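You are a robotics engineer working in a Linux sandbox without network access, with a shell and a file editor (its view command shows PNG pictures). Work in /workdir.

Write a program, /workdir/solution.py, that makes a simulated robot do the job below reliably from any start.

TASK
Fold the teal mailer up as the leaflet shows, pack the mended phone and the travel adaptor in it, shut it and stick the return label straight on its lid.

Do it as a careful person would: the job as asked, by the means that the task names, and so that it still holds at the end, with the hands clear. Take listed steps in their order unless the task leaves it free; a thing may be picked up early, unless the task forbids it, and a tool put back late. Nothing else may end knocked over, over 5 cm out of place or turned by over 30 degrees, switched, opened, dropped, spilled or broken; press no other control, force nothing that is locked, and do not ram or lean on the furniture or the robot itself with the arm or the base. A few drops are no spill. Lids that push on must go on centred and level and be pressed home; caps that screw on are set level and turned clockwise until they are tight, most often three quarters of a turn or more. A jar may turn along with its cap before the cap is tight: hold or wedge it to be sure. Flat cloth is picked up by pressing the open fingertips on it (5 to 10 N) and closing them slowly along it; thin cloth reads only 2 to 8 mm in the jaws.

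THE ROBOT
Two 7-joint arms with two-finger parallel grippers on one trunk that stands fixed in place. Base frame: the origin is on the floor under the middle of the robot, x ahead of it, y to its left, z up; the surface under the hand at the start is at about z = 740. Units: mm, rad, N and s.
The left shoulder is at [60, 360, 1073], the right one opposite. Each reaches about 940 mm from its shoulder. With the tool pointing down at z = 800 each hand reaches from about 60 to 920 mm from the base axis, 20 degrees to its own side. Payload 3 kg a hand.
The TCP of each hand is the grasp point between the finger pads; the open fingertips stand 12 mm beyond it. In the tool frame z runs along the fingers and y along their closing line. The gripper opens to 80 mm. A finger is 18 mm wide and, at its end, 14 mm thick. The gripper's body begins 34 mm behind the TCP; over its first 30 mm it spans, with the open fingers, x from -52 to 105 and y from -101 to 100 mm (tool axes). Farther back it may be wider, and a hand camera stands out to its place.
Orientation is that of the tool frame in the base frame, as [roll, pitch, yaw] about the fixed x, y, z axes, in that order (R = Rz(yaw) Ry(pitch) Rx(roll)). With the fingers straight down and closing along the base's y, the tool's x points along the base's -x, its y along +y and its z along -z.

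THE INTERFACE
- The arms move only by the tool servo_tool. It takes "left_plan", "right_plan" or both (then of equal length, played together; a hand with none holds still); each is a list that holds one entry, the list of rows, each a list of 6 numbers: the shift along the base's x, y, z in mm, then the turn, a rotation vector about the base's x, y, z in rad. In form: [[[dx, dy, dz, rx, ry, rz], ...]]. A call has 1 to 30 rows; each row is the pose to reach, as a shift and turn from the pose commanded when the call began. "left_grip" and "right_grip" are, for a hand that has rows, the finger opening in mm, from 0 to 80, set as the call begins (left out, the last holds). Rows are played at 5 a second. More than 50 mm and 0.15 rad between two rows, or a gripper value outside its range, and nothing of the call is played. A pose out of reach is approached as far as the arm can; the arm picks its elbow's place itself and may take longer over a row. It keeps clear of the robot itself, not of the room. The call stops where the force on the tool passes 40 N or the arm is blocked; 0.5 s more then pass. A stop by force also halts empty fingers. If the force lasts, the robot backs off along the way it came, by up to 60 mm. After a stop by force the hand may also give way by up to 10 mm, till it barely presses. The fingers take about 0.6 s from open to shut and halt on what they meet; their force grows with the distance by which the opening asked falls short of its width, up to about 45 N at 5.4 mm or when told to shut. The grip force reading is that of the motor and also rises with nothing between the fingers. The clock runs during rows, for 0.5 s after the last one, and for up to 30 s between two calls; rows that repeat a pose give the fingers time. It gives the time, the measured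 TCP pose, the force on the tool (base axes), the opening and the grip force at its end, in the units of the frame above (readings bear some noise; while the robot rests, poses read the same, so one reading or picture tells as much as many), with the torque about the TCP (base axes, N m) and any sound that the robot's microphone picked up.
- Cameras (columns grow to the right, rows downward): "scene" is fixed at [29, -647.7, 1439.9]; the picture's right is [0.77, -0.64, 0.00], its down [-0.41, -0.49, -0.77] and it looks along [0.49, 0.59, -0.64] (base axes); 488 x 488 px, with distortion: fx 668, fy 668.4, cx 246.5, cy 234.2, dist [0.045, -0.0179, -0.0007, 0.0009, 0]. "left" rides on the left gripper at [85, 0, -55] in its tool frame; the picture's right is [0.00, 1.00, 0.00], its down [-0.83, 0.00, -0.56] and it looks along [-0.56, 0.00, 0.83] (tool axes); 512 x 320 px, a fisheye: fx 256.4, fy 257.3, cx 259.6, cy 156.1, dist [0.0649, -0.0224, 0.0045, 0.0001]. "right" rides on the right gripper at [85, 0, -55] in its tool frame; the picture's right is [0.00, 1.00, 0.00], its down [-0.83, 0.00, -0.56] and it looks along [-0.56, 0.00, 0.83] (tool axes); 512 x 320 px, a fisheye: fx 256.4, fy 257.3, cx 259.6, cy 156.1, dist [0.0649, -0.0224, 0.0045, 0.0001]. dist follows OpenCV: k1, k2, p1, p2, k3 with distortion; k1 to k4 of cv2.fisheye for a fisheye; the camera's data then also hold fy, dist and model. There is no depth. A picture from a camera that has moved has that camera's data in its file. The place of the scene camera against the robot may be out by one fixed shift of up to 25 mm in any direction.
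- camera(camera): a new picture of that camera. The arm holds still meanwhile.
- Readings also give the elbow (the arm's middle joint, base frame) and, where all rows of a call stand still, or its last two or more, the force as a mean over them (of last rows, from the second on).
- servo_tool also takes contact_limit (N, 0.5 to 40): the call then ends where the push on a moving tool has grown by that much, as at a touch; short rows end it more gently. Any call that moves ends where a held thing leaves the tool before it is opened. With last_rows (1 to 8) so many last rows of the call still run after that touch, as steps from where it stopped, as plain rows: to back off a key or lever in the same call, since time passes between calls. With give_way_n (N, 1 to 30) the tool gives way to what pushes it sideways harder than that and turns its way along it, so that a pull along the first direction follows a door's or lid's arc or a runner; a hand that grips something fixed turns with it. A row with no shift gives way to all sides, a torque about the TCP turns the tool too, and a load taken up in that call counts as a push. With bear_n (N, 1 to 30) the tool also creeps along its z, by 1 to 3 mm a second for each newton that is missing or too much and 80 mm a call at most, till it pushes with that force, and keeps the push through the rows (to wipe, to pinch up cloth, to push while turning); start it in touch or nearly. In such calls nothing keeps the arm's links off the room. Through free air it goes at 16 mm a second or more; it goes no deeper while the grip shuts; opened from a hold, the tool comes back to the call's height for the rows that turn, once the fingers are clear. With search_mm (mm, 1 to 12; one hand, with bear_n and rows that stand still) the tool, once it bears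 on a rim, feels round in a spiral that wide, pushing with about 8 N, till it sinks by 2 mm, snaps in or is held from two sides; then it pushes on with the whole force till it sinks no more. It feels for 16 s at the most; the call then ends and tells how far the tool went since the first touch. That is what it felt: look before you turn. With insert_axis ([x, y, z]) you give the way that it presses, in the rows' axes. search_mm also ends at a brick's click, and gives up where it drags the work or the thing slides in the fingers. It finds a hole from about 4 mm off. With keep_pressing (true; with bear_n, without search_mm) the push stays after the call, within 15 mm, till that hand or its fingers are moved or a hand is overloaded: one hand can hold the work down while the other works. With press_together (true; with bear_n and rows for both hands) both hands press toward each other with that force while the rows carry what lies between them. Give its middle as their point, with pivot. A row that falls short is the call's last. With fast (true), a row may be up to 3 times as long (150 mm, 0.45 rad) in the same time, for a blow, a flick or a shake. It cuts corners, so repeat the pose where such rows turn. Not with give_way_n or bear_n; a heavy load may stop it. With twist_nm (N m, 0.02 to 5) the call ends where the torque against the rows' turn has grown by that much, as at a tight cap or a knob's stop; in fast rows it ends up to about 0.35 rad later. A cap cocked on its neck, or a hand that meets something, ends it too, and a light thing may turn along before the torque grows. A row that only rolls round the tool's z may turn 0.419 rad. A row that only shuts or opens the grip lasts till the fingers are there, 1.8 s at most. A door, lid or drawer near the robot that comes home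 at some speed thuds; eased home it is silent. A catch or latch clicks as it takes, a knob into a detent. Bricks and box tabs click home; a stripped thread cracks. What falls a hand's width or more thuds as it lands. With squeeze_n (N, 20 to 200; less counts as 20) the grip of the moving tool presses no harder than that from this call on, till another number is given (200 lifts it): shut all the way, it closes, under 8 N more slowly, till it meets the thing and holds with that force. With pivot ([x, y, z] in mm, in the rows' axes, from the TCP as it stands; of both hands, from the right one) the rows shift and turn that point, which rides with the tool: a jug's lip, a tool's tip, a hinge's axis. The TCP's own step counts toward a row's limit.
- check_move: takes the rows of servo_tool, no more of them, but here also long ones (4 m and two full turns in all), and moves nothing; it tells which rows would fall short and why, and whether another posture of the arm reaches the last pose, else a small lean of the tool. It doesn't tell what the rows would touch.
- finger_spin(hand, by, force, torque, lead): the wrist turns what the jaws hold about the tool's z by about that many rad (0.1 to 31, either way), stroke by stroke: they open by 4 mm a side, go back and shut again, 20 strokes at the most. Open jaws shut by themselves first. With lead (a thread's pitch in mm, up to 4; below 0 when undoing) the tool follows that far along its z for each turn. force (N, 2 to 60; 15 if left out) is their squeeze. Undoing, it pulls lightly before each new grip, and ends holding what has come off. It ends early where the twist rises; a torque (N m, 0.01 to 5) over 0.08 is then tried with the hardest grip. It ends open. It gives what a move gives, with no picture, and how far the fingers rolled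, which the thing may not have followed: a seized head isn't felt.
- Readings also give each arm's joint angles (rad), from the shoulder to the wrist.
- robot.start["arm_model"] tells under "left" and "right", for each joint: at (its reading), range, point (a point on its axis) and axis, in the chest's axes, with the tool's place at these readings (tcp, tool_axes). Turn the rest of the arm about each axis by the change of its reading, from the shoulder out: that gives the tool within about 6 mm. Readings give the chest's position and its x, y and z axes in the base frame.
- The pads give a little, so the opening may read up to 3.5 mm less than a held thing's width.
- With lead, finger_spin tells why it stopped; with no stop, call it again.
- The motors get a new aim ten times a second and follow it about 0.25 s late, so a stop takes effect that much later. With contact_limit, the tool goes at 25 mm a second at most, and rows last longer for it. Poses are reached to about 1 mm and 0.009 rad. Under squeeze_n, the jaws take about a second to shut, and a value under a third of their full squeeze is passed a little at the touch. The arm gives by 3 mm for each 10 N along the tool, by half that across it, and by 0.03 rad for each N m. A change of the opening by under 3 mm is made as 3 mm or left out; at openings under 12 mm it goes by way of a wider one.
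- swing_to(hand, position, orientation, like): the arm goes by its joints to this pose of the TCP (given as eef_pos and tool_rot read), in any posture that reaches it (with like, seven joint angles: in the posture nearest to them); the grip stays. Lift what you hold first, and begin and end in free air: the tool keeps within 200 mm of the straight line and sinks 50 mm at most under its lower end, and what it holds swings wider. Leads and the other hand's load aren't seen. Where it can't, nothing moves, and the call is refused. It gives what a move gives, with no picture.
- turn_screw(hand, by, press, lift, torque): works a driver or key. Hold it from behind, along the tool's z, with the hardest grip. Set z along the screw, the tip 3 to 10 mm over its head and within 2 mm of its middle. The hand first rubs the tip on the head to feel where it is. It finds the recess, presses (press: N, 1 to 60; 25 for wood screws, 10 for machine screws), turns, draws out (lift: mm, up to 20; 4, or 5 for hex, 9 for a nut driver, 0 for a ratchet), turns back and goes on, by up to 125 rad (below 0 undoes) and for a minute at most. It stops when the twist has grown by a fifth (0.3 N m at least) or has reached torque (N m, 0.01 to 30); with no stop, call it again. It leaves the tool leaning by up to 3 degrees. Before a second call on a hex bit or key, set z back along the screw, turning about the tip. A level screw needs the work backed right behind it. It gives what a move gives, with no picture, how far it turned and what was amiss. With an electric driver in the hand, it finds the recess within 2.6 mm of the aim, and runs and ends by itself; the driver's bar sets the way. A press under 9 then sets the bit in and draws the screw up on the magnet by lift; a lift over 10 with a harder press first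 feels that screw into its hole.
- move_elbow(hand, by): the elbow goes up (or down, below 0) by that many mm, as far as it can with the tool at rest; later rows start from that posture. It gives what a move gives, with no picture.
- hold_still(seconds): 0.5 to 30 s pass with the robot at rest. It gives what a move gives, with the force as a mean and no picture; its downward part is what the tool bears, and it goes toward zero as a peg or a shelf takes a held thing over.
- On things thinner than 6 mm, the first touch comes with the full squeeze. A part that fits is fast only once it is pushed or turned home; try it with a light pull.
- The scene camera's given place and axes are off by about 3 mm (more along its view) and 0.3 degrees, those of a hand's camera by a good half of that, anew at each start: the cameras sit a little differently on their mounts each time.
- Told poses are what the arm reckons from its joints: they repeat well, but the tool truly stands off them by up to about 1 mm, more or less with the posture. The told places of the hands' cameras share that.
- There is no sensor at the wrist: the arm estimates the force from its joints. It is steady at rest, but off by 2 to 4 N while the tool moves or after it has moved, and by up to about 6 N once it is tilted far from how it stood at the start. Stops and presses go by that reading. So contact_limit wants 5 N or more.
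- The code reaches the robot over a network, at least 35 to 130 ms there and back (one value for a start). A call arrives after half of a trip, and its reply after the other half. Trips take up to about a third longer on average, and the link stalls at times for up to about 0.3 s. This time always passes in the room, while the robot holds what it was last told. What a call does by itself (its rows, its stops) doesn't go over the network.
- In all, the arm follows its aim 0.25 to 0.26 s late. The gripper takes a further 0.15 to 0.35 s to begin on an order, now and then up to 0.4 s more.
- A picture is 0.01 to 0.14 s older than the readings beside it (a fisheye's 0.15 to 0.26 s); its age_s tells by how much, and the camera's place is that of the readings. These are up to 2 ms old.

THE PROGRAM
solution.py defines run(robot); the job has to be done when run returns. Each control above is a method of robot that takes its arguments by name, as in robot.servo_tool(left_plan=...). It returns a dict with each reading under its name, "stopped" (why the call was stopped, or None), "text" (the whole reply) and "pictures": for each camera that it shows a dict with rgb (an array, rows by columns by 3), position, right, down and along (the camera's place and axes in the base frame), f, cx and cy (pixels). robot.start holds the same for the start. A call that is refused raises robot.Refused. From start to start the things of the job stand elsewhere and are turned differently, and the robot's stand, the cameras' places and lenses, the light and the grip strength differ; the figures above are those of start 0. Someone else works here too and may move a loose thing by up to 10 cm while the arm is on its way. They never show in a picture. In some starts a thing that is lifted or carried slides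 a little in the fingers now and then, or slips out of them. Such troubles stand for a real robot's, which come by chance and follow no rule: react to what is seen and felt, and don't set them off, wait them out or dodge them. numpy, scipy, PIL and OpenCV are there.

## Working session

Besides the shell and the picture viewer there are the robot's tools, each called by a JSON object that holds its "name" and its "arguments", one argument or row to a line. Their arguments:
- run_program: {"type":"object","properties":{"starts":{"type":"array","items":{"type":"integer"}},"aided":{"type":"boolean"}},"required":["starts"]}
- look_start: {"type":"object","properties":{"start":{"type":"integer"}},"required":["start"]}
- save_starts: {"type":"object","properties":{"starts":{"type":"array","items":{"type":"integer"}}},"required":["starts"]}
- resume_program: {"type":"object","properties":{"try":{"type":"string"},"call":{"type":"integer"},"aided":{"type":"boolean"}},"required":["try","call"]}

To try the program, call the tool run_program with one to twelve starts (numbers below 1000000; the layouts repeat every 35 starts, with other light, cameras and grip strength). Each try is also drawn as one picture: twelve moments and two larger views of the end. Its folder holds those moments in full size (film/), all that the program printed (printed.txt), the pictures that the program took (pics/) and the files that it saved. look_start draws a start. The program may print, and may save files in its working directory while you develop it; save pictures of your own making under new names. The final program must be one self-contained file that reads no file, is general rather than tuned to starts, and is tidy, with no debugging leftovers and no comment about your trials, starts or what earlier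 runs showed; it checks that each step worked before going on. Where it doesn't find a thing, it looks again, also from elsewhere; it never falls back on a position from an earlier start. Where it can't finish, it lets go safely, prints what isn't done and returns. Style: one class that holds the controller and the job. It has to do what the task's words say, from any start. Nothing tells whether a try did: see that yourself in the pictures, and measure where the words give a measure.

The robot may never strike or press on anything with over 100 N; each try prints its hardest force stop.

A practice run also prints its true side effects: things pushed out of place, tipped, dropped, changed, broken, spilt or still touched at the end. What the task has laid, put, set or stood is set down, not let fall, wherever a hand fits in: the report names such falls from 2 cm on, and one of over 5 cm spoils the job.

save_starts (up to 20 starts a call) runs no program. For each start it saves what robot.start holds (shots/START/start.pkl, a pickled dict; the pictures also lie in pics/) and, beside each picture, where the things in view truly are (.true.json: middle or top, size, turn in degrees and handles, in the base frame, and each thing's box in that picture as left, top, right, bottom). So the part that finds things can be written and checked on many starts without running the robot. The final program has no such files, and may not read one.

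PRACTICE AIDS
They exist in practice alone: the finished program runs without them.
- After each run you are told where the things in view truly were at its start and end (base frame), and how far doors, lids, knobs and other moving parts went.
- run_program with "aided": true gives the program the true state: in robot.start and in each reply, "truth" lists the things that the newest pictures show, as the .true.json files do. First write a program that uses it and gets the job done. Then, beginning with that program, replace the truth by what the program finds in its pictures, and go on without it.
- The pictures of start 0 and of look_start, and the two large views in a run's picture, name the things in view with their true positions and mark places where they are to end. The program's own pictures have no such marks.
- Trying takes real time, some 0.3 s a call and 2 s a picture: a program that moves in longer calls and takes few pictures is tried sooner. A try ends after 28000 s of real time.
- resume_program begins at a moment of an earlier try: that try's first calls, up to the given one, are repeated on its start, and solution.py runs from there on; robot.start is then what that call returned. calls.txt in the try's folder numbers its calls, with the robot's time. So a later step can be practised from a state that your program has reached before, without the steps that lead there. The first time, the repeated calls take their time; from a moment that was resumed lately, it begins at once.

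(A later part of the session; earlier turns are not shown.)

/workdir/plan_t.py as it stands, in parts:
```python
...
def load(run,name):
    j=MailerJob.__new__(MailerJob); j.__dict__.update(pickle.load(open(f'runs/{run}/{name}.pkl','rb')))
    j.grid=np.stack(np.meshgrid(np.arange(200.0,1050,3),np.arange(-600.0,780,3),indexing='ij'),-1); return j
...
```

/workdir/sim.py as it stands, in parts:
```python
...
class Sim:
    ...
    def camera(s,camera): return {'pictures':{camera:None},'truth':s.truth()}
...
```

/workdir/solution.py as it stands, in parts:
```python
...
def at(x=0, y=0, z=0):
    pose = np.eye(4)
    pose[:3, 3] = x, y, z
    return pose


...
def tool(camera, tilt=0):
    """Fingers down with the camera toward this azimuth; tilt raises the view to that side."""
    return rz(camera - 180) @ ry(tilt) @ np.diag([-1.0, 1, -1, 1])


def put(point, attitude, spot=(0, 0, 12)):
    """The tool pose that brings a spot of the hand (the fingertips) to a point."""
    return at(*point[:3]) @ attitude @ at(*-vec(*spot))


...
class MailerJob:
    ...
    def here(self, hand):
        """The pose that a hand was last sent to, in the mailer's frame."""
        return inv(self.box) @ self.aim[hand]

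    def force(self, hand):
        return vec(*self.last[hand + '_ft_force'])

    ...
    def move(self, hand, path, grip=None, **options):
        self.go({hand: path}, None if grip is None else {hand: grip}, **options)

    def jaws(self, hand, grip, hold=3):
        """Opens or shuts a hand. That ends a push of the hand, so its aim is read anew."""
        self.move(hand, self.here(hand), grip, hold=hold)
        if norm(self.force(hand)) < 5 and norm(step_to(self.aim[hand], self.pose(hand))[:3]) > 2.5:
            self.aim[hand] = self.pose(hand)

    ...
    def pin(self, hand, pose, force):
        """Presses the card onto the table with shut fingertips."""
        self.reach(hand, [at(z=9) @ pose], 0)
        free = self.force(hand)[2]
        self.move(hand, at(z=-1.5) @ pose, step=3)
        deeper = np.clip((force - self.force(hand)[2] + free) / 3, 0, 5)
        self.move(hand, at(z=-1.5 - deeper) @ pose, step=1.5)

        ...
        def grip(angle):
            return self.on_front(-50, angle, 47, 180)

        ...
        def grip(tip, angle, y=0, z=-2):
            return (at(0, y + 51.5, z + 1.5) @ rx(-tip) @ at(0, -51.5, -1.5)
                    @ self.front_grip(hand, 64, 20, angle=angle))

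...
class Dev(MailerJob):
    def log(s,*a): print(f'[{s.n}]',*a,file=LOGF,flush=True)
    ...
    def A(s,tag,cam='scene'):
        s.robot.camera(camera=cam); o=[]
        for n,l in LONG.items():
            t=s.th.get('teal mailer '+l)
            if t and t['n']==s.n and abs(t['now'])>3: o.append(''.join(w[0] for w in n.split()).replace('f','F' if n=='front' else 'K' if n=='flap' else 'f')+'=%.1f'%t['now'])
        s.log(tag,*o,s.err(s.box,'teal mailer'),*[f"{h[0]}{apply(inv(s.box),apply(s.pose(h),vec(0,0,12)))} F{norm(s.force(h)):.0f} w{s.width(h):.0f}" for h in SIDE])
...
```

```bash
cd /workdir && cat src/b_arms.py; sed -n 1,400p src/d_scene.py | head -390
```

```text
    """Controls the robot and does the job."""

    TABLE = 740
    CELL = 3

    def __init__(self, robot):
        self.robot = robot
        self.last = robot.start
        self.arm_model = robot.start.get('arm_model')
        self.chest = at(*robot.start['chest position'])
        self.chest[:3, :3] = np.transpose(robot.start['chest axes'])
        self.aim = {hand: self.pose(hand) for hand in SIDE}
        self.mount = {hand: np.eye(4) for hand in SIDE}
        self.grid = np.stack(np.meshgrid(np.arange(200.0, 1050, self.CELL),
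                                         np.arange(-600.0, 780, self.CELL), indexing='ij'), -1)
        self.box = at(z=self.TABLE)
        self.folds = {}
        self.things = {}
        self.edge = self.end = self.top = self.room = None
        self.left_line = self.right_line = self.turn_spot = None
        self.travel_height = 950
        self.clicked = False
        self.clamp_height = None
        self.holder = None
        self.label_hand = None
        self.label_slant = 42

    # ---------------------------------------------------------------- moving

    def pose(self, hand):
        pose = at(*self.last[hand + '_eef_pos'])
        pose[:3, :3] = Rotation.from_euler('xyz', self.last[hand + '_tool_rot']).as_matrix()
        return pose

    def here(self, hand):
        """The pose that a hand was last sent to, in the mailer's frame."""
        return inv(self.box) @ self.aim[hand]

    def force(self, hand):
        return vec(*self.last[hand + '_ft_force'])

    def width(self, hand):
        return self.last[hand + '_width']

    def rows_along(self, paths, step, turn_step):
        """Cuts the hands' paths into rows that keep in step and slow down at the end."""
        count = max(len(path) for path in paths.values())
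        paths = {hand: [self.aim[hand]] + path + path[-1:] * (count - len(path))
                 for hand, path in paths.items()}
        legs = np.array([[step_to(a, b) for a, b in zip(path, path[1:])]
                         for path in paths.values()])
        lengths = norm(legs[..., :3], axis=2).max(0)
        angles = np.degrees(norm(legs[..., 3:], axis=2).max(0))
        cost = np.maximum(np.maximum(lengths / step, angles / turn_step), 1e-6)
        marks = np.r_[0, np.cumsum(cost)]
        tail = vec(0, 0.12, 0.42, 1.02) if lengths[-1] / cost[-1] > 12 else vec(0)
        tail = marks[-1] - tail[tail < marks[-1]][::-1]
        rows = []
        for mark in np.r_[np.linspace(0, tail[0], int(tail[0] - 1e-6) + 2)[1:-1], tail]:
            leg = min(np.searchsorted(marks, mark, 'right') - 1, count - 1)
            rows.append({hand: between(path[leg], path[leg + 1], (mark - marks[leg]) / cost[leg])
                         for hand, path in paths.items()})
        return rows

    def go(self, paths, grips=None, step=45, turn_step=8, hold=0, frame=None, load=False,
           slack=4, **options):
        """Moves hands through poses (in the mailer's frame unless another is given).

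        With load, the call's stop for a thing that has left the jaws raises Trouble; so does an
        end more than slack short of the last pose.
        """
        frame = self.box if frame is None else frame
        paths = {hand: list(frame @ np.reshape(path, (-1, 4, 4))) for hand, path in paths.items()}
        rows = self.rows_along(paths, step, turn_step)
        rows += rows[-1:] * hold
        restarts = 0
        while rows:
            count = 20 if len(rows) > 30 else len(rows)
            plans = {hand: np.array([step_to(self.aim[hand], row[hand]) for row in rows[:count]])
                     for hand in paths}
            far = np.max([norm(plan[:, 3:], axis=1) for plan in plans.values()], 0) > 2.9
            count = max(far.argmax(), 1) if far.any() else count
            self.last = self.robot.servo_tool(
                **{hand + '_plan': [plan[:count].tolist()] for hand, plan in plans.items()},
                **{hand + '_grip': grip for hand, grip in (grips or {}).items()}, **options)
            stopped, short = self.last['stopped'], 'out of reach' in self.last['text']
            self.clicked |= 'click' in self.last['text']
            for hand in paths:
                astray = stopped or short or 'bear_n' in options
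                self.aim[hand] = self.pose(hand) if astray else rows[count - 1][hand]
            misses = [max(apart(self.aim[hand], row[hand]) for hand in paths)
                      for row in rows[:count]]
            if stopped and 'held thing' in stopped and not load and restarts < 4:
                restarts, count = restarts + 1, np.argmin(misses)
            elif stopped and 'contact_limit' in options:
                return
            elif stopped:
                raise Trouble(stopped)
            elif short and 'other arm' in self.last['text'] and restarts < 3:
                self.make_way(hand if restarts == 1 else OTHER[hand])
                restarts, count = restarts + 1, np.argmin(misses)
            elif short and misses[-1] > slack:
                raise Trouble('a pose is out of reach')
            elif short and misses[-1] > 4:
                return
            rows = rows[count:]

    def make_way(self, hand):
        """Lowers an arm's elbow, which takes it outward and away from the other arm."""
        if self.last[hand + '_elbow'][2] > 1150:
            with suppress(self.robot.Refused):
                self.last = self.robot.move_elbow(hand=hand, by=-20)

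    def move(self, hand, path, grip=None, **options):
        self.go({hand: path}, None if grip is None else {hand: grip}, **options)

    def jaws(self, hand, grip, hold=3):
        """Opens or shuts a hand. That ends a push of the hand, so its aim is read anew."""
        self.move(hand, self.here(hand), grip, hold=hold)
        if norm(self.force(hand)) < 5 and norm(step_to(self.aim[hand], self.pose(hand))[:3]) > 2.5:
            self.aim[hand] = self.pose(hand)

    def lift(self, hand, by, grip=None, **options):
        self.move(hand, at(z=by) @ self.here(hand), grip, **options)

    def withdraw(self, hand, by):
        self.move(hand, self.here(hand) @ at(z=-by))

    def rise(self, hand, height):
        """Takes a hand up; where the arm can't go straight, outward or with the fingers down."""
        if self.aim[hand][2, 3] >= height - 1:
            return
        top = at(z=height - self.aim[hand][2, 3]) @ self.aim[hand]
        upright = at(*top[:3, 3]) @ tool(yaw_of(top))
        ends = (at(y=-SIDE[hand] * out) @ end for out in (0, 60, 120) for end in (top, upright))
        end = next((end for end in ends if self.can_follow(hand, [end])), upright)
        self.move(hand, end, frame=np.eye(4), slack=np.inf)

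    # ---------------------------------------------------------------- postures

    def links(self, hand, joints):
        """For many sets of joint angles: the tool's place and axes, the joints' points and axes."""
        model, points, axes = self.arm_model[hand], [], []
        chain = np.tile(self.chest, (len(joints), 1, 1))
        for angle, rest, point, axis in zip(joints.T, model['at'], np.array(model['point']),
                                            np.array(model['axis'])):
            points.append(chain[:, :3, :3] @ point + chain[:, :3, 3])
            axes.append(chain[:, :3, :3] @ axis)
            link = np.tile(np.eye(4), (len(joints), 1, 1))
            link[:, :3, :3] = Rotation.from_rotvec(np.outer(angle - rest, axis)).as_matrix()
            link[:, :3, 3] = point - link[:, :3, :3] @ point
            chain = chain @ link
        return (chain[:, :3, :3] @ model['tcp'] + chain[:, :3, 3],
                chain[:, :3, :3] @ np.transpose(model['tool_axes']),
                np.stack(points, 1), np.stack(axes, 1))

    def track(self, hand, joints, pose, rounds):
        """Draws many sets of joint angles toward a tool pose; gives them and their misses."""
        for _ in range(rounds):
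            place, attitude, points, axes = self.links(hand, joints)
            miss = np.c_[(pose[:3, 3] - place) / 400,
                         Rotation.from_matrix(pose[:3, :3] @ attitude.swapaxes(1, 2)).as_rotvec()]
            effect = np.concatenate([np.cross(axes, place[:, None] - points) / 400, axes], 2)
            damped = effect.swapaxes(1, 2) @ effect + 1e-3 * np.eye(6)
            change = (effect @ np.linalg.solve(damped, miss[..., None]))[..., 0]
            joints = joints + change / np.maximum(1, np.abs(change).max(1, keepdims=True) / 0.4)
        return joints, norm(miss, axis=1)

    def arm_balls(self, hand, joints):
        """Middles of balls along an arm from its elbow to its hand."""
        place, attitude, points, axes = self.links(hand, joints)
        elbow, wrist, along = points[:, 3], points[:, 4], attitude[:, :, 2]
        return np.stack([elbow, (elbow + wrist) / 2, (elbow + 3 * wrist) / 4, wrist,
                         wrist - 70 * axes[:, 5], wrist - 45 * axes[:, 5] + (elbow - wrist) / 3,
                         place - 235 * along, place - 150 * along], 1)

    def postures_for(self, hand, path):
        """Joint angles from which an arm can follow a path, with their scores, the best first.

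        Good ones keep off the joints' ends, the other arm and the table, with the elbow outside.
        """
        low, high = np.transpose(self.arm_model[hand]['range'])
        now = vec(*self.last[hand + '_joint angles'])
        scatter = np.random.default_rng(0).normal(0, 1, (150, 7)) * (1, 0.6, 1, 0.2, 0.9, 0.5, 1.6)
        joints = np.vstack([now, vec(0.3, 0.2, 0.1, 2.2, 0, 0.7, -0.7) + scatter])
        joints = self.track(hand, joints, path[0], 30)[0]
        middle = (low + high) / 2
        first = joints = (joints - middle + np.pi) % (2 * np.pi) - np.pi + middle
        other = self.arm_balls(OTHER[hand], np.array([self.last[OTHER[hand] + '_joint angles']]))[0]
        margin, outside, free = (np.full(len(joints), enough) for enough in (0.4, 0.0, 150.0))
        beside = np.clip(220 - SIDE[hand] * self.box[1, 3], 330, 500)
        for a, b in zip(path[:1] + path, path):
            step = step_to(a, b)
            count = int(max(norm(step[:3]) / 40, np.degrees(norm(step[3:])) / 8)) + 1
            for k in range(count):
                joints, miss = self.track(hand, joints, between(a, b, (k + 1) / count), 3)
                balls = self.arm_balls(hand, joints)
                room = np.minimum(joints - low - 0.35 * np.eye(7)[3], high - joints).min(1)
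                margin = np.minimum(margin, room - 20 * np.maximum(miss - 0.005, 0))
                sideways = -SIDE[hand] * balls[:, 0, 1]
                outside = np.min([outside, sideways - beside, 550 - sideways,
                                  balls[:, 0, 2] - 1180], 0)
                free = np.min([free, norm(balls[:, :, None] - other, axis=3).min((1, 2)) - 110,
                               balls[:, :6, 2].min(1) - self.TABLE - 65], 0)
        score = (margin + outside / 600 + np.minimum(free / 100, 0.5 + free / 600)
                 - 0.03 * norm(first - now, axis=1))
        ranking = []
        for k in np.argsort(-score):
            if all(norm(first[k] - posture) > 1.3 for posture, _ in ranking):
                ranking.append((first[k], score[k]))
        return ranking

    def can_follow(self, hand, path):
        rows = [step_to(self.aim[hand], pose).tolist() for pose in path[:30]]
        with suppress(self.robot.Refused):
            return 'short' not in self.robot.check_move(**{hand + '_plan': [rows]})['text']
        return True

    def swing(self, hand, pose, posture, splits=0):
        """Takes a hand to a pose in free air by the arm's joints; tells whether there was a way.

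        With splits, a swing that is refused as a whole is made in halves.
        """
        try:
            self.last = self.robot.swing_to(
                hand=hand, position=pose[:3, 3].tolist(), like=posture.tolist(),
                orientation=Rotation.from_matrix(pose[:3, :3]).as_euler('xyz').tolist())
        except self.robot.Refused:
            if not splits:
                return False
            halfway = (posture[None] + self.last[hand + '_joint angles']) / 2
            via = at(30, 0, 20) @ between(self.aim[hand], pose, 0.5)
            via[:3, :3] = self.links(hand, halfway)[1][0]
            return (self.swing(hand, via, self.track(hand, halfway, via, 10)[0][0], splits - 1)
                    and self.swing(hand, pose, posture, splits - 1))
        self.aim[hand] = self.pose(hand)
        if 'held thing' in (self.last['stopped'] or ''):
            return self.swing(hand, pose, posture, splits)
        if self.last['stopped']:
            raise Trouble(self.last['stopped'])
        return True

    def poise(self, hand, path, height):
        """Takes a hand above a path (base frame); tells whether the arm can follow it."""
        top = at(z=max(height - path[0][2, 3], 0)) @ path[0]
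        self.rise(hand, height)
        tried = []
        for out, splits in ((0, 0), (100, 0), (200, 0), (0, 2), (100, 2), (200, 2), (50, 3)):
            stage = at(0, -SIDE[hand] * out, out / 4) @ top
            ranking = self.postures_for(hand, [stage, top] + path)
            for posture, score in ranking[:2]:
                if score > ranking[0][1] - 0.3 and self.swing(hand, stage, posture, splits):
                    if self.can_follow(hand, [top] + path):
                        return True
                    tried.append((score, stage, posture))
            if len(tried) > 1:
                self.swing(hand, *max(tried, key=lambda choice: choice[0])[1:], 2)
                break
        return False

    def reach(self, hand, path, grip=None, height=None, frame=None):
        """Takes a hand from above to the start of a path, in a posture that suits all of it."""
        height = height or self.travel_height
        path = list((self.box if frame is None else frame) @ np.array(path))
        for slack in (np.inf, 4):
            self.poise(hand, path, height)
            self.move(hand, [at(z=max(height - path[0][2, 3], 0)) @ path[0], path[0]], grip,
                      frame=np.eye(4), slack=slack)
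            if apart(self.aim[hand], path[0]) < 4:
                return

    def home(self, hand):
        """Puts a hand out of the way on its own side."""
        y = self.box[1, 3] / 2 - SIDE[hand] * 300
        self.reach(hand, [at(540, y, 980) @ tool(180)], frame=np.eye(4))

    # ---------------------------------------------------------------- the table

    def look_down(self, places, tilt=22, height=1110):
        """Pictures from high above; places gives x, y and the camera's azimuth for each hand."""
        poses = {}
        for hand, (x, y, azimuth) in places.items():
            shoulder = vec(60, -360 * SIDE[hand])
            out = vec(x, y) - shoulder
            place = shoulder + out * min(1, 670 / norm(out))
            poses[hand] = at(*place, height) @ tool(azimuth, tilt)
            self.rise(hand, 950)
< truncated lines 288-356 >
...name in names:
            mask |= gap(self.grid, *self.footprint(name)) < 0
        return mask > 0

    def distance_from(self, mask):
        return cv2.distanceTransform((~mask).astype(np.uint8), cv2.DIST_L2, 5) * self.CELL

    def clearance(self, points, names):
        """How far points are from the named things and from what stands at the back."""
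        cells = np.moveaxis((points - self.grid[0, 0]) / self.CELL, -1, 0)
        return np.min([map_coordinates(self.room, cells, order=1, mode='nearest')]
                      + [gap(points, *self.footprint(name)) for name in names], 0)

    def spot(self, name, views):
        """Where a loose thing lies on the table in these views, or None."""
        within = self.room > 0
        if name != 'label':
            others = [other for other in self.things if other != name]
            within &= self.top & (self.distance_from(self.occupied(others)) > 3)
        return self.find_thing(name, views, within=within)

    def seek(self, name, views):
        """Finds a loose thing in the views, or else in new ones from other places."""
        hand = 'right' if name == 'label' else 'left'
        for x, y in ((560, 300), (680, 250), (460, 420), (680, 450), (560, 100), (None, None)):
            pose = self.spot(name, views)
            if pose is not None:
                return pose
            if x is not None:
                lookout = at(x, -SIDE[hand] * y, 1060) @ tool(180, 20)
                self.reach(hand, [lookout], 80, frame=np.eye(4))
                views = [self.picture(hand)]
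        raise Trouble(f'the {name} is not to be seen')

    # ---------------------------------------------------------------- the phone and the adaptor

    def best_grip(self, name, grips, onward):
        """Of grips (in a thing's frame), the one with the most room for fingers, hand and arm."""
        others = [other for other in ('phone', 'adaptor') if other != name and other in self.things]
        half = self.width_of(name) / 2

        def worth(grip):
            pose = self.things[name] @ grip
            fingers = apply(pose, raised(loop(rect(-10, 10, -half - 26, half + 26)), 0))[:, :2]
            body = apply(pose, raised(loop(HAND), -34))[:, :2]
            return (min(self.clearance(fingers, others).min(), 10) / 10
                    + min(self.clearance(body, ['label']).min(), 0) / 100
                    + self.postures_for('left', [pose @ at(z=-150), pose] + onward(grip))[0][1])

        return max(grips, key=worth)

    @staticmethod
    def width_of(name):
        return 2 * THINGS[name][0][0] + 2

    def sits_well(self, name, grip):
        """Whether a thing is in the left jaws, and the phone sticks out no farther than meant."""
        if abs(self.width('left') - self.width_of(name) + 2) >= 6:
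            return False
        if name != 'phone':
            return True
        beyond = np.array(list(product(range(-40, 41, 2), range(70, 130, 3), [0])))
        points = apply(self.pose('left') @ inv(grip), beyond * np.sign(grip[1, 0]))
        return (self.sample([self.picture('left')], 'orange', points) > 0.2).mean() < 0.03

    def in_box(self, name):
        return (self.folds.get('left inner', 0) > 70
                and gap(self.things[name][:2, 3], self.box, vec(88, 53)) < 0)

    def pick(self, name, grips, onward):
        """Takes a thing with the left hand and lifts it; gives the grip in the thing's frame.

        onward(grip) is the way that the hand is to go with it.
        """
        hand, world = 'left', np.eye(4)
        for _ in range(6):
            grip = self.best_grip(name, grips, onward)
            pose = self.things[name] @ grip
            self.reach(hand, [at(z=110) @ pose, pose, at(z=80) @ pose] + onward(grip), 80,
                       frame=world)
            for above in (110, 32):
                self.move(hand, at(z=above) @ self.things[name] @ grip, frame=world)
                views = [self.picture(hand)]
                seen = self.fit_thing(name, views, self.things[name])
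                if seen is None:
                    self.things[name] = self.seek(name, views)
                    break
                self.things[name] = seen
            else:
                pose = self.things[name] @ grip
                self.move(hand, pose, min(self.width_of(name) + 22, 80), step=6, frame=world,
                          contact_limit=12)
                if not self.last['stopped']:
                    self.jaws(hand, 0)
                    self.lift(hand, 12, step=6)
                    if self.sits_well(name, grip):
                        return grip
                    self.lift(hand, -12, step=6, contact_limit=8)
                self.jaws(hand, 80)
                self.lift(hand, 130)
                self.things[name] = self.seek(name, [self.picture(hand)])
        raise Trouble(f'the {name} could not be gripped')

    def carry_thing(self, name, grips, onward):
        """Picks a thing up and takes it along its way, anew if it slips out."""
        for _ in range(4):
            if self.in_box(name):
                return
            grip = self.pick(name, grips, onward)
            way = onward(grip)
            try:
                self.move('left', [at(z=30) @ self.aim['left']] + way[:-1], step=30,
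                          frame=np.eye(4), load=True)
                self.move('left', way[-1], step=7, frame=np.eye(4), load=True)
            except Trouble:
                self.jaws('left', 0)
                if self.width('left') > 10:
                    raise
            if self.width('left') > 10:
                self.jaws('left', self.width_of(name) + 6, 4)
                self.things[name] = way[-1] @ inv(grip)
                self.lift('left', 90)
                return
            self.rise('left', 950)
            self.things[name] = self.seek(name, [self.picture('left')])
        raise Trouble(f'the {name} keeps slipping out')

    def lay_out(self):
        """Chooses where to fold: clear of the feeder, for work from the left and from the right."""
        pose, half = self.footprint('label')
        feeder = apply(pose, loop(rect(-half[0], half[0], -half[1], half[1])))
        self.left_line = max(80, feeder[:, 1].max() + 255)
        self.right_line = max(140, self.left_line, *(feeder[feeder[:, 0] < 640, 1] + 390))
        self.turn_spot = vec(self.edge + 170, max(self.left_line, 100))

    def work_area(self):
        """The distance of each place on the table from what the folding sweeps."""
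        x, y = np.moveaxis(self.grid, -1, 0)
        folding = (x < 630) & (y < max(self.right_line + 235, self.left_line + 345))
        turning = norm(self.grid - self.turn_spot, axis=-1) < 250
        return self.distance_from(folding | turning | (y < self.right_line + 140))

    def park(self, name):
        """Moves a thing out of the way of the folding, if it lies in it."""
        half, work = THINGS[name][0], self.work_area()
        if work[self.occupied([name])].min() > 12:
            return
        others = [other for other in self.things if other != name]
        x, y = np.moveaxis(self.grid, -1, 0)
        rooms = ((work, 20), (self.distance_from(~self.top), 30), (self.room, 70),
                 (self.distance_from(self.occupied([], blank=True)), 25),
                 (self.distance_from(self.occupied(others)), 45))
        ease = np.min([distance - wanted for distance, wanted in rooms], 0)
        ease = np.minimum(ease, 800 - np.hypot(x - 60, y - 360)).astype(np.float32)
        choices = []
        for yaw, size in ((0, half), (90, half[::-1])):
            least = cv2.erode(ease, np.ones((2 * size / self.CELL + 1).astype(int), np.uint8))
            score = np.minimum(least, 10) + (x + y) / 100
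            choices.append((score.max(), flat(*self.grid.reshape(-1, 2)[score.argmax()], yaw)))
        goal = at(z=self.TABLE) @ max(choices, key=lambda choice: choice[0])[1]

        def onward(grip):
            end = min((goal @ rz(a) @ grip for a in (0, 180)), key=lambda end: (
                abs(yaw_of(end) % 360 - 150)
                + abs(yaw_of(end) % 360 - yaw_of(self.things[name] @ grip) % 360) / 2))
            middle = between(self.things[name] @ grip, end, 0.5)
            return [at(z=42) @ middle, at(z=42) @ end, at(z=8) @ end, at(z=0.5) @ end]

        grips = [put((0, along, 5), tool(azimuth)) for azimuth in (90, 270)
                 for along in ((0, -35, 35) if name == 'phone' else (0,))]
        if name == 'adaptor':
            grips += [put((0, 0, 5), tool(azimuth)) for azimuth in (0, 180)]
        self.carry_thing(name, grips, onward)
        self.things[name] = self.seek(name, [self.picture('left')])

    # ---------------------------------------------------------------- bringing the blank

    @staticmethod
    def nook(x, y, camera, slack, z=0):
        """Shut fingertips standing in an inner corner of the blank's outline."""
        hx, hy = (8.8, 13) if camera % 180 == 0 else (13, 8.8)
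        return put((x + np.sign(x) * (hx + slack), y + np.sign(y) * (hy + slack), z), tool(camera))

    def nooks_for(self, poses):
        """Two opposite inner corners by which the hands can slide the blank through the poses."""
        gaps = self.clearance(apply(poses, BLANK[::3]), self.things).min(1)
        if gaps.min() < min(10, gaps[0] - 1):
            return None
        best, widest = None, 130
        for side, (x, y) in product((1, -1), ((-132, 53), (-78, 206))):
            corners = sorted([(side * 132, -53), (side * x, y)],
                             key=lambda corner: -apply(poses[4], vec(*corner))[1])
            plan, tips = {}, []
            for hand, corner in zip(SIDE, corners):
                for camera in sorted((0, 90, 180, 270), key=lambda camera: abs(wrap(
                        yaw_of(poses[4]) + camera - 180 - 10 * SIDE[hand])))[:2]:
                    path = poses @ self.nook(*corner, camera, 6)
                    places, body = path[:, :2, 3], apply(path, loop(HAND, 25))
                    stretch = norm(places - (60, -360 * SIDE[hand]), axis=1)
                    if (np.abs(wrap(yaw_of(path) - 180 - 20 * SIDE[hand])).max() < 100
                            and 340 < stretch.min() and stretch.max() < 790
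                            and places[:, 0].min() > self.edge + 3
                            and self.clearance(places, self.things).min() > 26
                            and self.clearance(body, ['label']).min() > -15
                            and gap(body, *self.footprint('label')).min() > 10):
                        plan[hand] = (*corner, camera)
                        tips.append(places)
                        break
            if len(plan) == 2 and (tips[0] - tips[1])[:, 1].min() > widest:
                best, widest = plan, (tips[0] - tips[1])[:, 1].min()
        return best

    def next_stroke(self, goal):
        """The first of the fewest strokes that slide the blank to the goal: nooks and poses."""
        middle = at(y=42)
        start, goal = self.box @ middle, goal @ middle
        target = (*goal[:2, 3], 0)
        places = [target[:2]] + [tuple(self.turn_spot + shift)
                                 for shift in product((-35, 0, 35, 70), (-50, 0, 50))]
        queue, done = [], set()

        def branch(state, strokes, first):
            for place, rest in product(places + [state[:2]], range(-165, 181, 15)):
                if abs(wrap(rest - state[2])) <= 95 and (*place, rest) != state:
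                    away = 0 if (*place, rest) == target else 0.6 + abs(rest) / 60 + (
                        norm(place - self.turn_spot) / 400)
                    heappush(queue,
                             (strokes + away, len(done), strokes, state, (*place, rest), first))

        firsts = []
        branch((*start[:2, 3], wrap(yaw_of(start) - yaw_of(goal))), 1, -1)
        for _ in range(6000):
            if not queue:
                break
            _, _, strokes, a, b, first = heappop(queue)
            if b in done:
                continue
            ends = np.linspace(a, (*b[:2], a[2] + wrap(b[2] - a[2])), 9)
            poses = np.array([at(z=self.TABLE) @ flat(x, y, rest + yaw_of(goal)) @ inv(middle)
                              for x, y, rest in ends])
            plan = self.nooks_for(poses)
            if plan:
                if first < 0:
                    first = len(firsts)
                    firsts.append((plan, poses))
                if b == target:
                    return firsts[first]
                done.add(b)
                branch(b, strokes + 1, first)
        return None

    def tug(self):
        """Drags the blank toward the open part of the table, under open fingertips."""
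        middle = apply(self.box, vec(0, 42, 0))
        way = self.turn_spot - middle[:2]
        way *= min(1, 120 / norm(way))
        hand = 'left' if middle[1] > 0 else 'right'
        grip, world = put(middle, tool(180 + 20 * SIDE[hand])), np.eye(4)
        self.home(OTHER[hand])
        self.reach(hand, [at(z=10) @ grip, at(*way) @ grip], 80, frame=world)
        self.move(hand, at(z=3) @ grip, step=2, frame=world)
        self.move(hand, self.aim[hand], hold=6, bear_n=10, frame=world)
        self.move(hand, at(*way) @ self.aim[hand], step=12, bear_n=10, frame=world)
        self.box = at(*way) @ self.box

    def slide(self, plan, poses):
        """Slides the blank through the poses between fingertips that stand in two nooks."""
        def tips(slack, z):
            return {hand: self.nook(*corner, slack, z + low[hand]) for hand, corner in plan.items()}

        low = dict.fromkeys(SIDE, 0)
        for hand, tip in tips(1, 1).items():
            self.reach(hand, [self.box @ tips(7, 120)[hand], *poses[::2] @ tip], 0, frame=np.eye(4))
        self.go(tips(7, 8))
        if not self.measure([self.picture(hand) for hand in SIDE], {}):
            return
        self.go(tips(7, -0.7), step=2.5)
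        low = {hand: self.pose(hand)[2, 3] - self.TABLE - 12 for hand in SIDE}
        self.go(tips(7, 1))
        self.go(tips(1, 1), step=4)
        self.go({hand: poses @ tip for hand, tip in tips(1, 1).items()}, step=20, turn_step=6,
                frame=np.eye(4))
        self.box = poses[-1]
        self.go({hand: [tips(5, 2)[hand], tips(5, 120)[hand]] for hand in SIDE})

    def bring_blank(self):
        """Slides the blank round till its front wall reaches over the table's edge."""
        goal = at(self.edge + 79, self.left_line, self.TABLE) @ rz(-90)
        self.home('left')
        for _ in range(12):
            self.locate_blank()
            miss = np.abs(step_to(self.box, goal))
            if miss[0] < 4 and miss[1] < 12 and np.degrees(miss[5]) < 2:
                return
            stroke = self.next_stroke(goal)
            with suppress(Trouble):
                self.slide(*stroke) if stroke else self.tug()
            self.folds = {}
        raise Trouble('the blank does not come to the edge')
```

```bash
cd /workdir && ls -d runs/*150* 2>/dev/null | head -3; ls | head -80; cat cl.py | head -30
```

```text
runs/150_start3506
runs/150_start3507
runs/150_start3508
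ak.py
arms.py
bring.py
cal_t.py
cl.py
clr.py
ctl.py
dev.py
devlib.py
e1.py
e2.py
e3.py
e4.py
e5.py
ed.py
exp.py
exp0.py
exp1.py
final_v1.py
fitc.py
foot.py
g1.py
g2.py
hy_t.py
jl.py
job.py
job_D.py
job_h2.py
job_keep.py
job_s10.py
job_s11.py
job_s7a.py
job_s7b.py
job_s8a.py
job_s9a.py
job_s9b.py
job_tent.py
job_v1.py
kin.py
lg.py
lg.sh
lib0.py
loc.py
mk.py
mk2.py
mkfinal.sh
mom.py
mont.py
ms.py
ms_t.py
o.sh
off.py
oo.sh
pics
plan_t.py
plan_u.py
po_t.py
ps.py
runs
shots
sim.py
sm.py
solution.py
src
src_bak1
src_bak2
src_bak3
start0
t1.py
t10.py
t2.py
t3.py
t3x.py
t4.py
t5.py
t6.py
t7.py
t8.py
t9.py
t_ear.py
"""cl.py run a b : calls"""
import sys,glob,pickle,numpy as np
from scipy.spatial.transform import Rotation as R
np.set_printoptions(precision=1,suppress=True,linewidth=200)
d=glob.glob(f'runs/*{sys.argv[1]}*')[0]; a,b=int(sys.argv[2]),int(sys.argv[3])
for n,name,hs,where in pickle.load(open(d+'/calls.pkl','rb')):
    if a<=n<=b:
        for h,(box,p,r,f,w) in hs.items():
            M=R.from_euler('xyz',r).as_matrix(); tip=np.array(p)+M[:,2]*12
            q=np.linalg.inv(box)@np.r_[tip,1]
            print(n,name[:5],h[0],q[:3].round(1),'F',(box[:3,:3].T@f).round(0),'w',w,where[-1] if where else '')
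```

```bash
cd /workdir && python3 cl.py 150_start3506 0 200 | grep -n -E "release|part|fold_front" | head -75; grep -n "" runs/150_start3506/calls.txt | sed -n 60,75p | cut -c1-200
```

```text
109:137 servo r [  50.3 -113.    -8.1] F [-2. -1.  3.] w 43.9 fold_front:1244
110:138 servo r [ 50.1 -84.5  -8. ] F [-2. -1.  1.] w 43.9 fold_front:1245
111:139 servo r [ 50.5 -74.9  27.4] F [-1. -2. -2.] w 44.5 fold_front:1246
112:140 servo r [ 50.5 -74.   27.9] F [-1. -2.  1.] w 10.3 fold_front:1247
113:141 servo l [-61.6  12.1   8.4] F [-0.  0.  8.] w 0.0 fold_front:1248
114:142 servo r [ 49.6 -73.5  27.6] F [-2.  1.  1.] w 3.8 fold_front:1249
118:148 servo r [ 50.3 -31.7  31.3] F [-0. -2.  2.] w 2.5 fold_front:1252
119:149 servo r [ 50.  -57.6  36.4] F [-2.  1. -1.] w 2.4 fold_front:1253
120:150 servo r [49.9 -7.2 36.1] F [-2.  1.  1.] w 2.4 fold_front:1254
121:151 servo r [ 49.7 -65.4  33.8] F [-1.  2.  2.] w 2.4 fold_front:1256
122:152 servo r [ 49.9 -65.3  33.8] F [-1.  2.  2.] w 14.4 release:1191
123:153 servo r [ 49.8 -65.4  33.8] F [-0.  2.  2.] w 2.5 release:1192
124:154 servo r [ 49.9 -65.3  33.8] F [-0.  2.  2.] w 14.5 release:1191
125:155 servo r [ 49.9 -65.3  33.8] F [-1.  2.  2.] w 3.1 release:1192
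126:156 servo r [ 49.9 -65.2  33.7] F [-1.  2.  1.] w 14.2 release:1191
127:157 servo r [ 50.  -65.1  33.7] F [-0.  2.  1.] w 2.9 release:1192
128:158 servo r [ 50.1 -65.1  33.7] F [-1.  2.  1.] w 25.8 release:1195
129:159 servo r [ 50.3 -81.9  69.7] F [-1.  1. -2.] w 25.8 part:1202
130:160 servo r [ 50.3 -81.9  69.7] F [-1.  1. -1.] w 2.5 part:1203
131:161 servo r [ 49.8 -65.5  33.5] F [-2. -1.  2.] w 2.5 part:1206
132:162 servo r [ 50.  -65.4  33.5] F [-2. -0.  1.] w 14.5 release:1191
133:163 servo r [ 50.3 -65.8  33.8] F [-2.  0.  2.] w 3.1 release:1192
134:164 servo r [ 50.4 -65.8  33.7] F [-1. -0.  1.] w 14.2 release:1191
135:165 servo r [ 50.4 -65.8  33.8] F [-1. -0.  1.] w 3.0 release:1192
136:166 servo r [ 50.3 -65.8  33.7] F [-2. -0.  1.] w 25.9 release:1195
137:167 servo r [ 50.4 -81.8  70.1] F [-0.  1.  1.] w 25.9 part:1202
138:168 servo r [ 50.4 -81.8  70.1] F [-0.  1.  1.] w 2.5 part:1203
139:169 servo r [ 49.8 -65.9  33.4] F [-1. -0.  2.] w 2.5 part:1206
140:170 servo r [ 49.8 -65.9  33.4] F [-1.  0.  1.] w 14.5 release:1191
141:171 servo r [ 49.9 -65.7  33.6] F [-1.  0.  1.] w 2.5 release:1192
142:172 servo r [ 49.7 -65.7  33.6] F [-1.  1.  0.] w 14.5 release:1191
143:173 servo r [ 49.7 -65.7  33.6] F [-1.  0.  1.] w 3.1 release:1192
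144:174 servo r [ 49.7 -65.7  33.6] F [-1.  0.  0.] w 14.2 release:1191
145:175 servo r [ 50.7 -65.8  33.3] F [-1.  1.  0.] w 2.9 release:1192
146:176 servo r [ 50.6 -65.8  33.4] F [-1.  1.  0.] w 25.8 release:1195
147:177 servo r [ 49.3 -82.   70. ] F [-1. -0.  0.] w 25.8 part:1202
148:178 servo r [ 49.5 -81.9  69.7] F [-1. -1.  1.] w 2.5 part:1203
149:179 servo r [ 50.  -65.9  33.2] F [-1.  0.  3.] w 2.5 part:1206
150:180 servo r [ 50.1 -65.9  33.3] F [-1.  0.  2.] w 14.5 release:1191
151:181 servo r [ 50.1 -65.9  33.4] F [-1. -0.  3.] w 3.1 release:1192
152:182 servo r [ 50.1 -65.9  33.4] F [-1. -0.  2.] w 14.2 release:1191
153:183 servo r [ 50.  -65.9  33.5] F [-1.  0.  2.] w 2.9 release:1192
154:184 servo r [ 50.1 -65.9  33.4] F [-1.  0.  2.] w 14.8 release:1191
155:185 servo r [ 50.1 -65.9  33.4] F [-1.  0.  2.] w 2.9 release:1192
156:186 servo r [ 50.1 -65.9  33.3] F [-1.  0.  2.] w 25.9 release:1195
157:187 servo r [ 49.9 -81.6  69.6] F [-1.  0. -1.] w 25.8 part:1202
158:188 servo r [ 49.9 -81.5  69.5] F [-1.  0. -0.] w 2.5 part:1203
159:189 servo r [ 49.8 -65.7  33.4] F [-1.  0.  2.] w 2.5 part:1206
160:190 servo r [ 49.8 -65.7  33.5] F [-1.  1.  2.] w 14.5 release:1191
161:191 servo r [ 49.7 -65.6  33.5] F [-1.  1.  2.] w 3.1 release:1192
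162:192 servo r [ 49.7 -65.6  33.5] F [-1.  0.  2.] w 14.2 release:1191
163:193 servo r [ 49.7 -65.6  33.5] F [-1.  0.  2.] w 3.0 release:1192
164:194 servo r [ 49.7 -65.6  33.4] F [-1.  1.  2.] w 25.9 release:1195
165:195 servo r [ 50.  -81.7  69.4] F [-1.  1.  1.] w 25.9 part:1202
166:196 servo r [ 49.9 -81.8  70.3] F [-1.  0.  1.] w 2.5 part:1203
167:197 servo r [ 50.4 -65.6  33.2] F [-1.  0.  2.] w 2.5 part:1206
168:198 servo r [ 50.5 -65.5  33.3] F [-1.  0.  2.] w 14.5 release:1191
169:199 servo r [ 50.4 -65.4  33.4] F [-1.  0.  2.] w 3.3 release:1192
170:200 servo r [ 50.4 -65.4  33.4] F [-1. -0.  2.] w 14.2 release:1191
60:60 82.9 s camera
61:61 85.0 s swing_to
62:62 85.1 s check_move
63:63 86.0 s servo_tool
64:64 87.8 s servo_tool
65:65 87.9 s camera
66:66 88.0 s camera
67:67 91.8 s swing_to
68:68 91.9 s check_move
69:69 93.3 s servo_tool
70:70 95.4 s swing_to
71:71 95.5 s check_move
72:72 96.9 s servo_tool
73:73 98.5 s servo_tool
74:74 98.7 s camera
75:75 98.8 s camera
```

```bash
cd /workdir && cat exp0.py; cat mk2.py | head -80; ls runs/150_start3506 | head -40; cat ed.py
```

```text
def tab(s,tag,hand='right'):
    s.robot.camera(camera='scene'); g=lambda n:s.th['teal mailer '+n]['now']
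    a=np.cumsum([g(hand+' outer wall'),g(hand+' wall top'),g(hand+' inner wall')]); L=vec(63,6.8,64.3)
    s.log(tag,(s.box[:3,:3].T@s.force(hand)).round(),'w',s.width(hand),'gf',s.last[hand+'_grasp_force'],'tab %.1f %.1f'%(88.3+L@cosd(a),1.5+L@sind(a)),'rt',g(hand+' wall top'),'F',g('front wall'),'b',g('back wall'))
def presser(s,hand='right'):
    def press(z, grip=None, step=1.5,**k):
        with suppress(Trouble):
            s.move(hand, s.prod(hand, 85+0.22*max(22-z,0), -10-0.13*max(22-z,0), z), grip, step=step, hold=4,**k)
        tab(s,f'z{z} g{grip}',hand)
    s.clicked=False
    return press
"""python3 mk2.py first last [run_folder [pklname]] : dev build"""
import sys,glob,pickle,base64,zlib
first,last=sys.argv[1:3]; src=''.join(open(f).read() for f in sorted(glob.glob('src/*.py'))); state=None
if len(sys.argv)>3:
    d=glob.glob(f'runs/*{sys.argv[3]}')[0]; raw=open(f'{d}/{sys.argv[4] if len(sys.argv)>4 else first}.pkl','rb').read()
    state=base64.b64encode(zlib.compress(raw)).decode(); print('resume',d.split('/')[1],'call',pickle.loads(raw)['n'],len(state))
open('solution.py','w').write(src+open('dev.py').read().replace('base64.b64decode(STATE)','__import__("zlib").decompress(base64.b64decode(STATE))')+f'\nFIRST,LAST={first!r},{last!r}\nSTATE={state!r}\n')
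bring_blank.pkl
bring_blank_.pkl
bring_blank__.pkl
calls.pkl
calls.txt
clear_table.pkl
end.pkl
film
film.png
fold_front.pkl
fold_front_.pkl
log.txt
pics
printed.txt
recover.pkl
recover_.pkl
see_018_calibrate.pkl
see_021_map.pkl
see_026_phone.pkl
see_028_phone.pkl
see_037_phone.pkl
see_044_adaptor.pkl
see_046_adaptor.pkl
see_054_adaptor.pkl
see_060_adaptor.pkl
see_075_measure.pkl
see_095_measure.pkl
see_116_measure.pkl
see_308_measure.pkl
see_329_measure.pkl
solution.py
survey.pkl
"""helpers for editing src"""
import glob
def rep(a,b,n=1):
    hits=[(p,open(p).read()) for p in glob.glob('src/*.py')+['dev.py']]; hits=[(p,s) for p,s in hits if a in s]
    assert sum(s.count(a) for p,s in hits)==n,(a[:60],[(p,s.count(a)) for p,s in hits])
    for p,s in hits: open(p,'w').write(s.replace(a,b))
def cut(a,b,new):
    """replace from a up to (not including) b"""
    hits=[(p,open(p).read()) for p in glob.glob('src/*.py')+['dev.py']]; hits=[(p,s) for p,s in hits if a in s]
    assert len(hits)==1 and hits[0][1].count(a)==1,(a,len(hits)); p,s=hits[0]; i=s.index(a); j=len(s) if b is None else s.index(b,i+1); open(p,'w').write(s[:i]+new+s[j:])
```

```bash
cd /workdir && cat dev.py; python3 -c "
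import pickle
for n in ('fold_front','recover'):
    d=pickle.load(open('runs/150_start3506/%s.pkl'%n,'rb')); print(n,d['n'],list(d.keys()))"; ls runs/150_start3506/film; head -30 runs/150_start3506/log.txt | cut -c1-220
```

```text
import pickle,base64,traceback,os,time
np.set_printoptions(precision=1,suppress=True,linewidth=200)
LONG={'front':'front wall','back':'back wall','lid':'lid','flap':'tuck flap'}
for _h in SIDE: LONG.update({_h+' front ear':_h+' front ear',_h+' back ear':_h+' back ear',_h+' wing':_h+' lid wing',_h+' outer':_h+' outer wall',_h+' top':_h+' wall top',_h+' inner':_h+' inner wall'})
TRUE={'phone':'mended phone','adaptor':'travel adaptor','label':'return label'}
class Spy:
    def __init__(s,r,job): s.r=r; s.job=job; s.start=r.start; s.Refused=r.Refused
    def __getattr__(s,name):
        def call(**kw):
            j=s.job
            try: out=getattr(s.r,name)(**kw)
            except s.Refused as e: j.log('refused',name,str(e)[:80]); raise
            j.n+=1
            if name=='check_move': j.why=out['text'][:170]; return out
            for t in out.get('truth') or []: j.th[t['name']]=dict(t,n=j.n)
            ex=[l[:330] for l in out['text'].split('\n') if l and not l.startswith(('left_','right_','chest','clock','left joints allow','right joints allow','stops so'))]
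            if name!='camera':
                if ex: j.log('#',ex,*([np.array(out[h+'_joint angles']).round(2).tolist() for h in SIDE] if 'reach' in out['text'] else []))
                j.calls.append((j.n,name,{h:(j.box,out[h+'_eef_pos'],out[h+'_tool_rot'],out[h+'_ft_force'],out[h+'_width']) for h in SIDE if h+'_plan' in kw or kw.get('hand')==h},sys._getframe(1).f_back and [f.name+':'+str(f.lineno) for f in traceback.extract_stack() if f.name not in('go','move','call','run','jaws','lift')][-2:]))
            return out
        return call
import sys
class Dev(MailerJob):
    def log(s,*a): print(f'[{s.n}]',*a,file=LOGF,flush=True)
    def view_of(s,hand,picture):
        v=super().view_of(hand,picture); v.raw=(hand,picture,s.last and {k:x for k,x in s.last.items() if k not in('pictures','truth','text')}); v.n=s.n; return v
    def keep(s,kind,views,**kw):
        pickle.dump(dict(kind=kind,step=s.step,views=[v.raw for v in views],box=s.box,folds=dict(s.folds),mount=dict(s.mount),truth=dict(s.th),things=dict(s.things),**kw),open(f'see_{s.n:03d}_{kind}.pkl','wb'))
    def err(s,P,name):
        t=s.th.get(name)
        if P is None or not t: return 'none'
        T=at(*t['centre'][:2],740)@rz(t['yaw']); d=inv(T)@P; m={'mended phone':180,'travel adaptor':90}.get(name,360)
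        return '(%.1f %.1f %.1f)'%(*d[:2,3],(yaw_of(d)+m/2)%m-m/2)+('' if t['n']>=s.n-1 else 'old')
    def fit(s,*a,**k):
        r=super().fit(*a,**k); s.share=r[1]; return r
    def measure(s,views,doubts):
        s.keep('measure',views,doubts=doubts); e0=s.err(s.box,'teal mailer'); ok=super().measure(views,doubts); o=[]
        for n,l in LONG.items():
            t=s.th.get('teal mailer '+l)
            if t and t['n']>=s.n-1 and (abs(t['now']-s.folds.get(n,0))>4 or n in(doubts or {})): o.append(f"{n}={s.folds.get(n,0):.0f}/{t['now']:.0f}")
        s.log('measure',ok,f'{max(s.shares):.2f}',s.shares[1:],e0,'->',s.err(s.box,'teal mailer'),*o); s.shares=[]; return ok
    def fit_mailer(s,*a):
        r=super().fit_mailer(*a); s.shares=getattr(s,'shares',[])+[round(float(r[0]),2)]; return r
    def find_blank(s,views):
        p=super().find_blank(views); s.log('blank',f'{s.share:.2f}',s.err(p,'teal mailer'),None if p is None else (p[:2,3],round(yaw_of(p)))); return p
    def calibrate(s,views):
        s.keep('calibrate',views); super().calibrate(views); s.log('calibrated',f'{s.share:.2f}',s.err(s.box,'teal mailer'),*[m[:3,3] for m in s.mount.values()])
    def map_table(s,views):
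        s.keep('map',views); super().map_table(views); s.log('edge %.0f end %.0f'%(s.edge,s.end))
    def fit_thing(s,name,views,pose):
        if len(views)==1: s.keep(name,views,pose=pose)
        p=super().fit_thing(name,views,pose); s.log(name,f'{s.share:.2f}',s.err(p,TRUE[name]),pose[:2,3]); return p
    def label_offset(s,place):
        p=super().label_offset(place); s.log('label offset',f'{s.share:.2f}',p[:2,3],round(yaw_of(p),1),s.err(place@p,'return label')); return p
    def A(s,tag,cam='scene'):
        s.robot.camera(camera=cam); o=[]
        for n,l in LONG.items():
            t=s.th.get('teal mailer '+l)
            if t and t['n']==s.n and abs(t['now'])>3: o.append(''.join(w[0] for w in n.split()).replace('f','F' if n=='front' else 'K' if n=='flap' else 'f')+'=%.1f'%t['now'])
        s.log(tag,*o,s.err(s.box,'teal mailer'),*[f"{h[0]}{apply(inv(s.box),apply(s.pose(h),vec(0,0,12)))} F{norm(s.force(h)):.0f} w{s.width(h):.0f}" for h in SIDE])
    def postures_for(s,hand,path):
        r=super().postures_for(hand,path)
        if r[0][1]<0.2 and sys._getframe(1).f_code.co_name=='poise': s.log('posture',hand,round(r[0][1],2))
        return r
    def can_follow(s,hand,path):
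        r=super().can_follow(hand,path)
        if not r: s.log('cannot follow',s.why,[f.name+':'+str(f.lineno) for f in traceback.extract_stack() if f.name not in('poise','reach','can_follow')][-1])
        return r
    def stages(s):
        S=super().stages(); names=[f.__name__ for v in S.values() for f in v]; s.began=False
        if FIRST=='experiment': return {'experiment':[lambda: experiment(s)]}
        def wrapped(f):
            def g():
                n=f.__name__
                if not s.began and n!=FIRST: return
                s.began=True; s.step=n; s.save(n)
                s.log('==',n,round(s.last['clock']),round(time.time()-T0))
                try: f()
                except Trouble as e:
                    s.log('TROUBLE',e,[f'{f.name}:{f.lineno}' for f in traceback.extract_tb(e.__traceback__)][1:4])
                    for c in('scene','left','right'): s.robot.camera(camera=c)
                    s.A('state'); raise
            return g
        keep=names[names.index(FIRST):names.index(LAST)+1]
        return {k:[wrapped(f) for f in v] for k,v in S.items() if any(f.__name__ in keep for f in v)}
    def sits_well(s,name,grip):
        r=super().sits_well(name,grip); s.log('sits well',name,r,getattr(s,'or_',None)); return r
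    def sample(s,views,colour,points):
        r=super().sample(views,colour,points)
        if colour=='orange' and len(points)<2000: s.or_=(round(float((r>0.2).mean()),3),round(float(np.isnan(r).mean()),2),round(float(np.nan_to_num(r).max()),2))
        return r
    def recover(s):
        s.save('recover'); s.log('recover'); super().recover()
    def save(s,n):
        while os.path.exists(n+'.pkl'): n+='_'
        pickle.dump({n:v for n,v in s.__dict__.items() if n not in('robot','last','grid','calls','began')},open(n+'.pkl','wb'))
def run(robot):
    global LOGF,T0; LOGF=open('log.txt','w'); j=Dev(robot); j.n=0; j.th={}; j.step='start'; T0=time.time()
    if STATE: j.__dict__.update(pickle.loads(base64.b64decode(STATE)))
    j.robot=Spy(robot,j); j.calls=[]; j.last=robot.start; j.aim={h:j.pose(h) for h in SIDE} if FIRST=="experiment" else j.aim
    try: j.work(); j.save('end')
    finally: pickle.dump(j.calls,open('calls.pkl','wb'))
fold_front 128 ['arm_model', 'chest', 'aim', 'mount', 'box', 'folds', 'things', 'edge', 'end', 'top', 'room', 'left_line', 'right_line', 'turn_spot', 'travel_height', 'clicked', 'clamp_height', 'holder', 'label_hand', 'label_slant', 'n', 'th', 'step', 'share', 'why', 'or_', 'shares']
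recover 211 ['arm_model', 'chest', 'aim', 'mount', 'box', 'folds', 'things', 'edge', 'end', 'top', 'room', 'left_line', 'right_line', 'turn_spot', 'travel_height', 'clicked', 'clamp_height', 'holder', 'label_hand', 'label_slant', 'n', 'th', 'step', 'share', 'why', 'or_', 'shares']
00_0s.png
01_39s.png
02_74s.png
03_97s.png
04_122s.png
05_153s.png
06_216s.png
07_269s.png
08_310s.png
09_350s.png
10_482s.png
11_510s.png
[0] == survey 0 0
[3] blank 0.94 (0.3 -1.4 -0.5) (array([597.3, -79.6]), 152)
[18] calibrated 0.91 (1.2 -0.8 -0.5) [ 1.8 -0.9  0.4] [1.3 0.2 0.9]
[21] label 0.95 (-0.8 -0.8 -0.5) [ 668. -384.]
[21] phone 0.84 (-1.4 1.9 -0.1) [626. 384.]
[21] adaptor 0.88 (0.2 -1.2 0.1) [593. 246.]
[21] edge 447 end 496
[21] == clear_table 25 73
[26] phone 1.00 (-0.3 -0.4 -0.5) [624.2 384.6]
[28] phone 0.98 (-1.0 -0.9 -0.3) [625.8 382.5]
[32] sits well phone True (0.0, 0.73, 0.02)
[37] phone 1.00 (-1.3 0.6 -0.1) [815. 390.]
[44] adaptor 0.95 (2.3 -0.7 0.0) [593.  246.3]
[46] adaptor 0.55 (3.2 -0.5 -0.2) [590.8 246. ]
[49] sits well adaptor True (0.0, 0.73, 0.02)
[54] adaptor 0.26 none [656. 465.]
[60] adaptor 1.00 (1.0 -0.4 -2.0) [713. 429.]
[60] == bring_blank 83 129
[66] blank 0.96 (1.9 -0.3 -0.6) (array([595.5, -79.9]), 151)
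[75] measure True 0.63 [0.63] (1.9 -0.3 -0.6) -> (2.0 -1.9 -0.1)
[79] # ['stopped in row 5 (right hand): the force on the tool passed its limit at 40 N (the readings are from after the stop); the commanded pose is now the measured one']
[86] blank 0.92 (2.0 -0.8 -0.2) (array([603.6, -21.4]), 155)
[95] measure True 0.68 [] (2.0 -0.8 -0.2) -> (1.5 -0.4 0.4)
[107] blank 0.97 (1.0 -0.7 0.3) (array([614. , 193.7]), 179)
[116] measure True 0.96 [] (1.0 -0.7 0.3) -> (0.2 -0.8 0.0)
[128] blank 0.97 (-1.1 -1.1 0.3) (array([523.9,  81.1]), -91)
[128] == fold_front 165 222
[207] TROUBLE the card clings to the right hand ['fold_front:1257', 'part:1207']
[211] state F=66.7 (-3.5 -0.1 0.3) l[-259.5  -37.   227.8] F1 w0 r[ 50.4 -65.2  33.2] F4 w2
[211] recover
```

```bash
cd /workdir && cat > exp.py <<'E'
def experiment(s):
    h='right'; s.box=s.box@at(y=50); grip=s.here(h); s.A('begin')
    s.jaws(h,26); s.A('open26'); s.robot.camera(camera='right')
    s.pin('left', put((-70, 10, 0), tool(0, 30), (-9, 0, 12)), 16); s.A('pinned')
    for d in (3,6,10,20,40):
        s.move(h,grip@at(z=-d),step=3,hold=2); s.A(f'out{d}'); s.log(s.force(h),s.force('left'))
    s.robot.camera(camera='right')
    s.jaws(h,0); s.A('shut')
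E
python3 mk2.py experiment experiment 150_start3506 fold_front && cat exp0.py exp.py >> solution.py
```

```text
resume 150_start3506 call 128 308928
```

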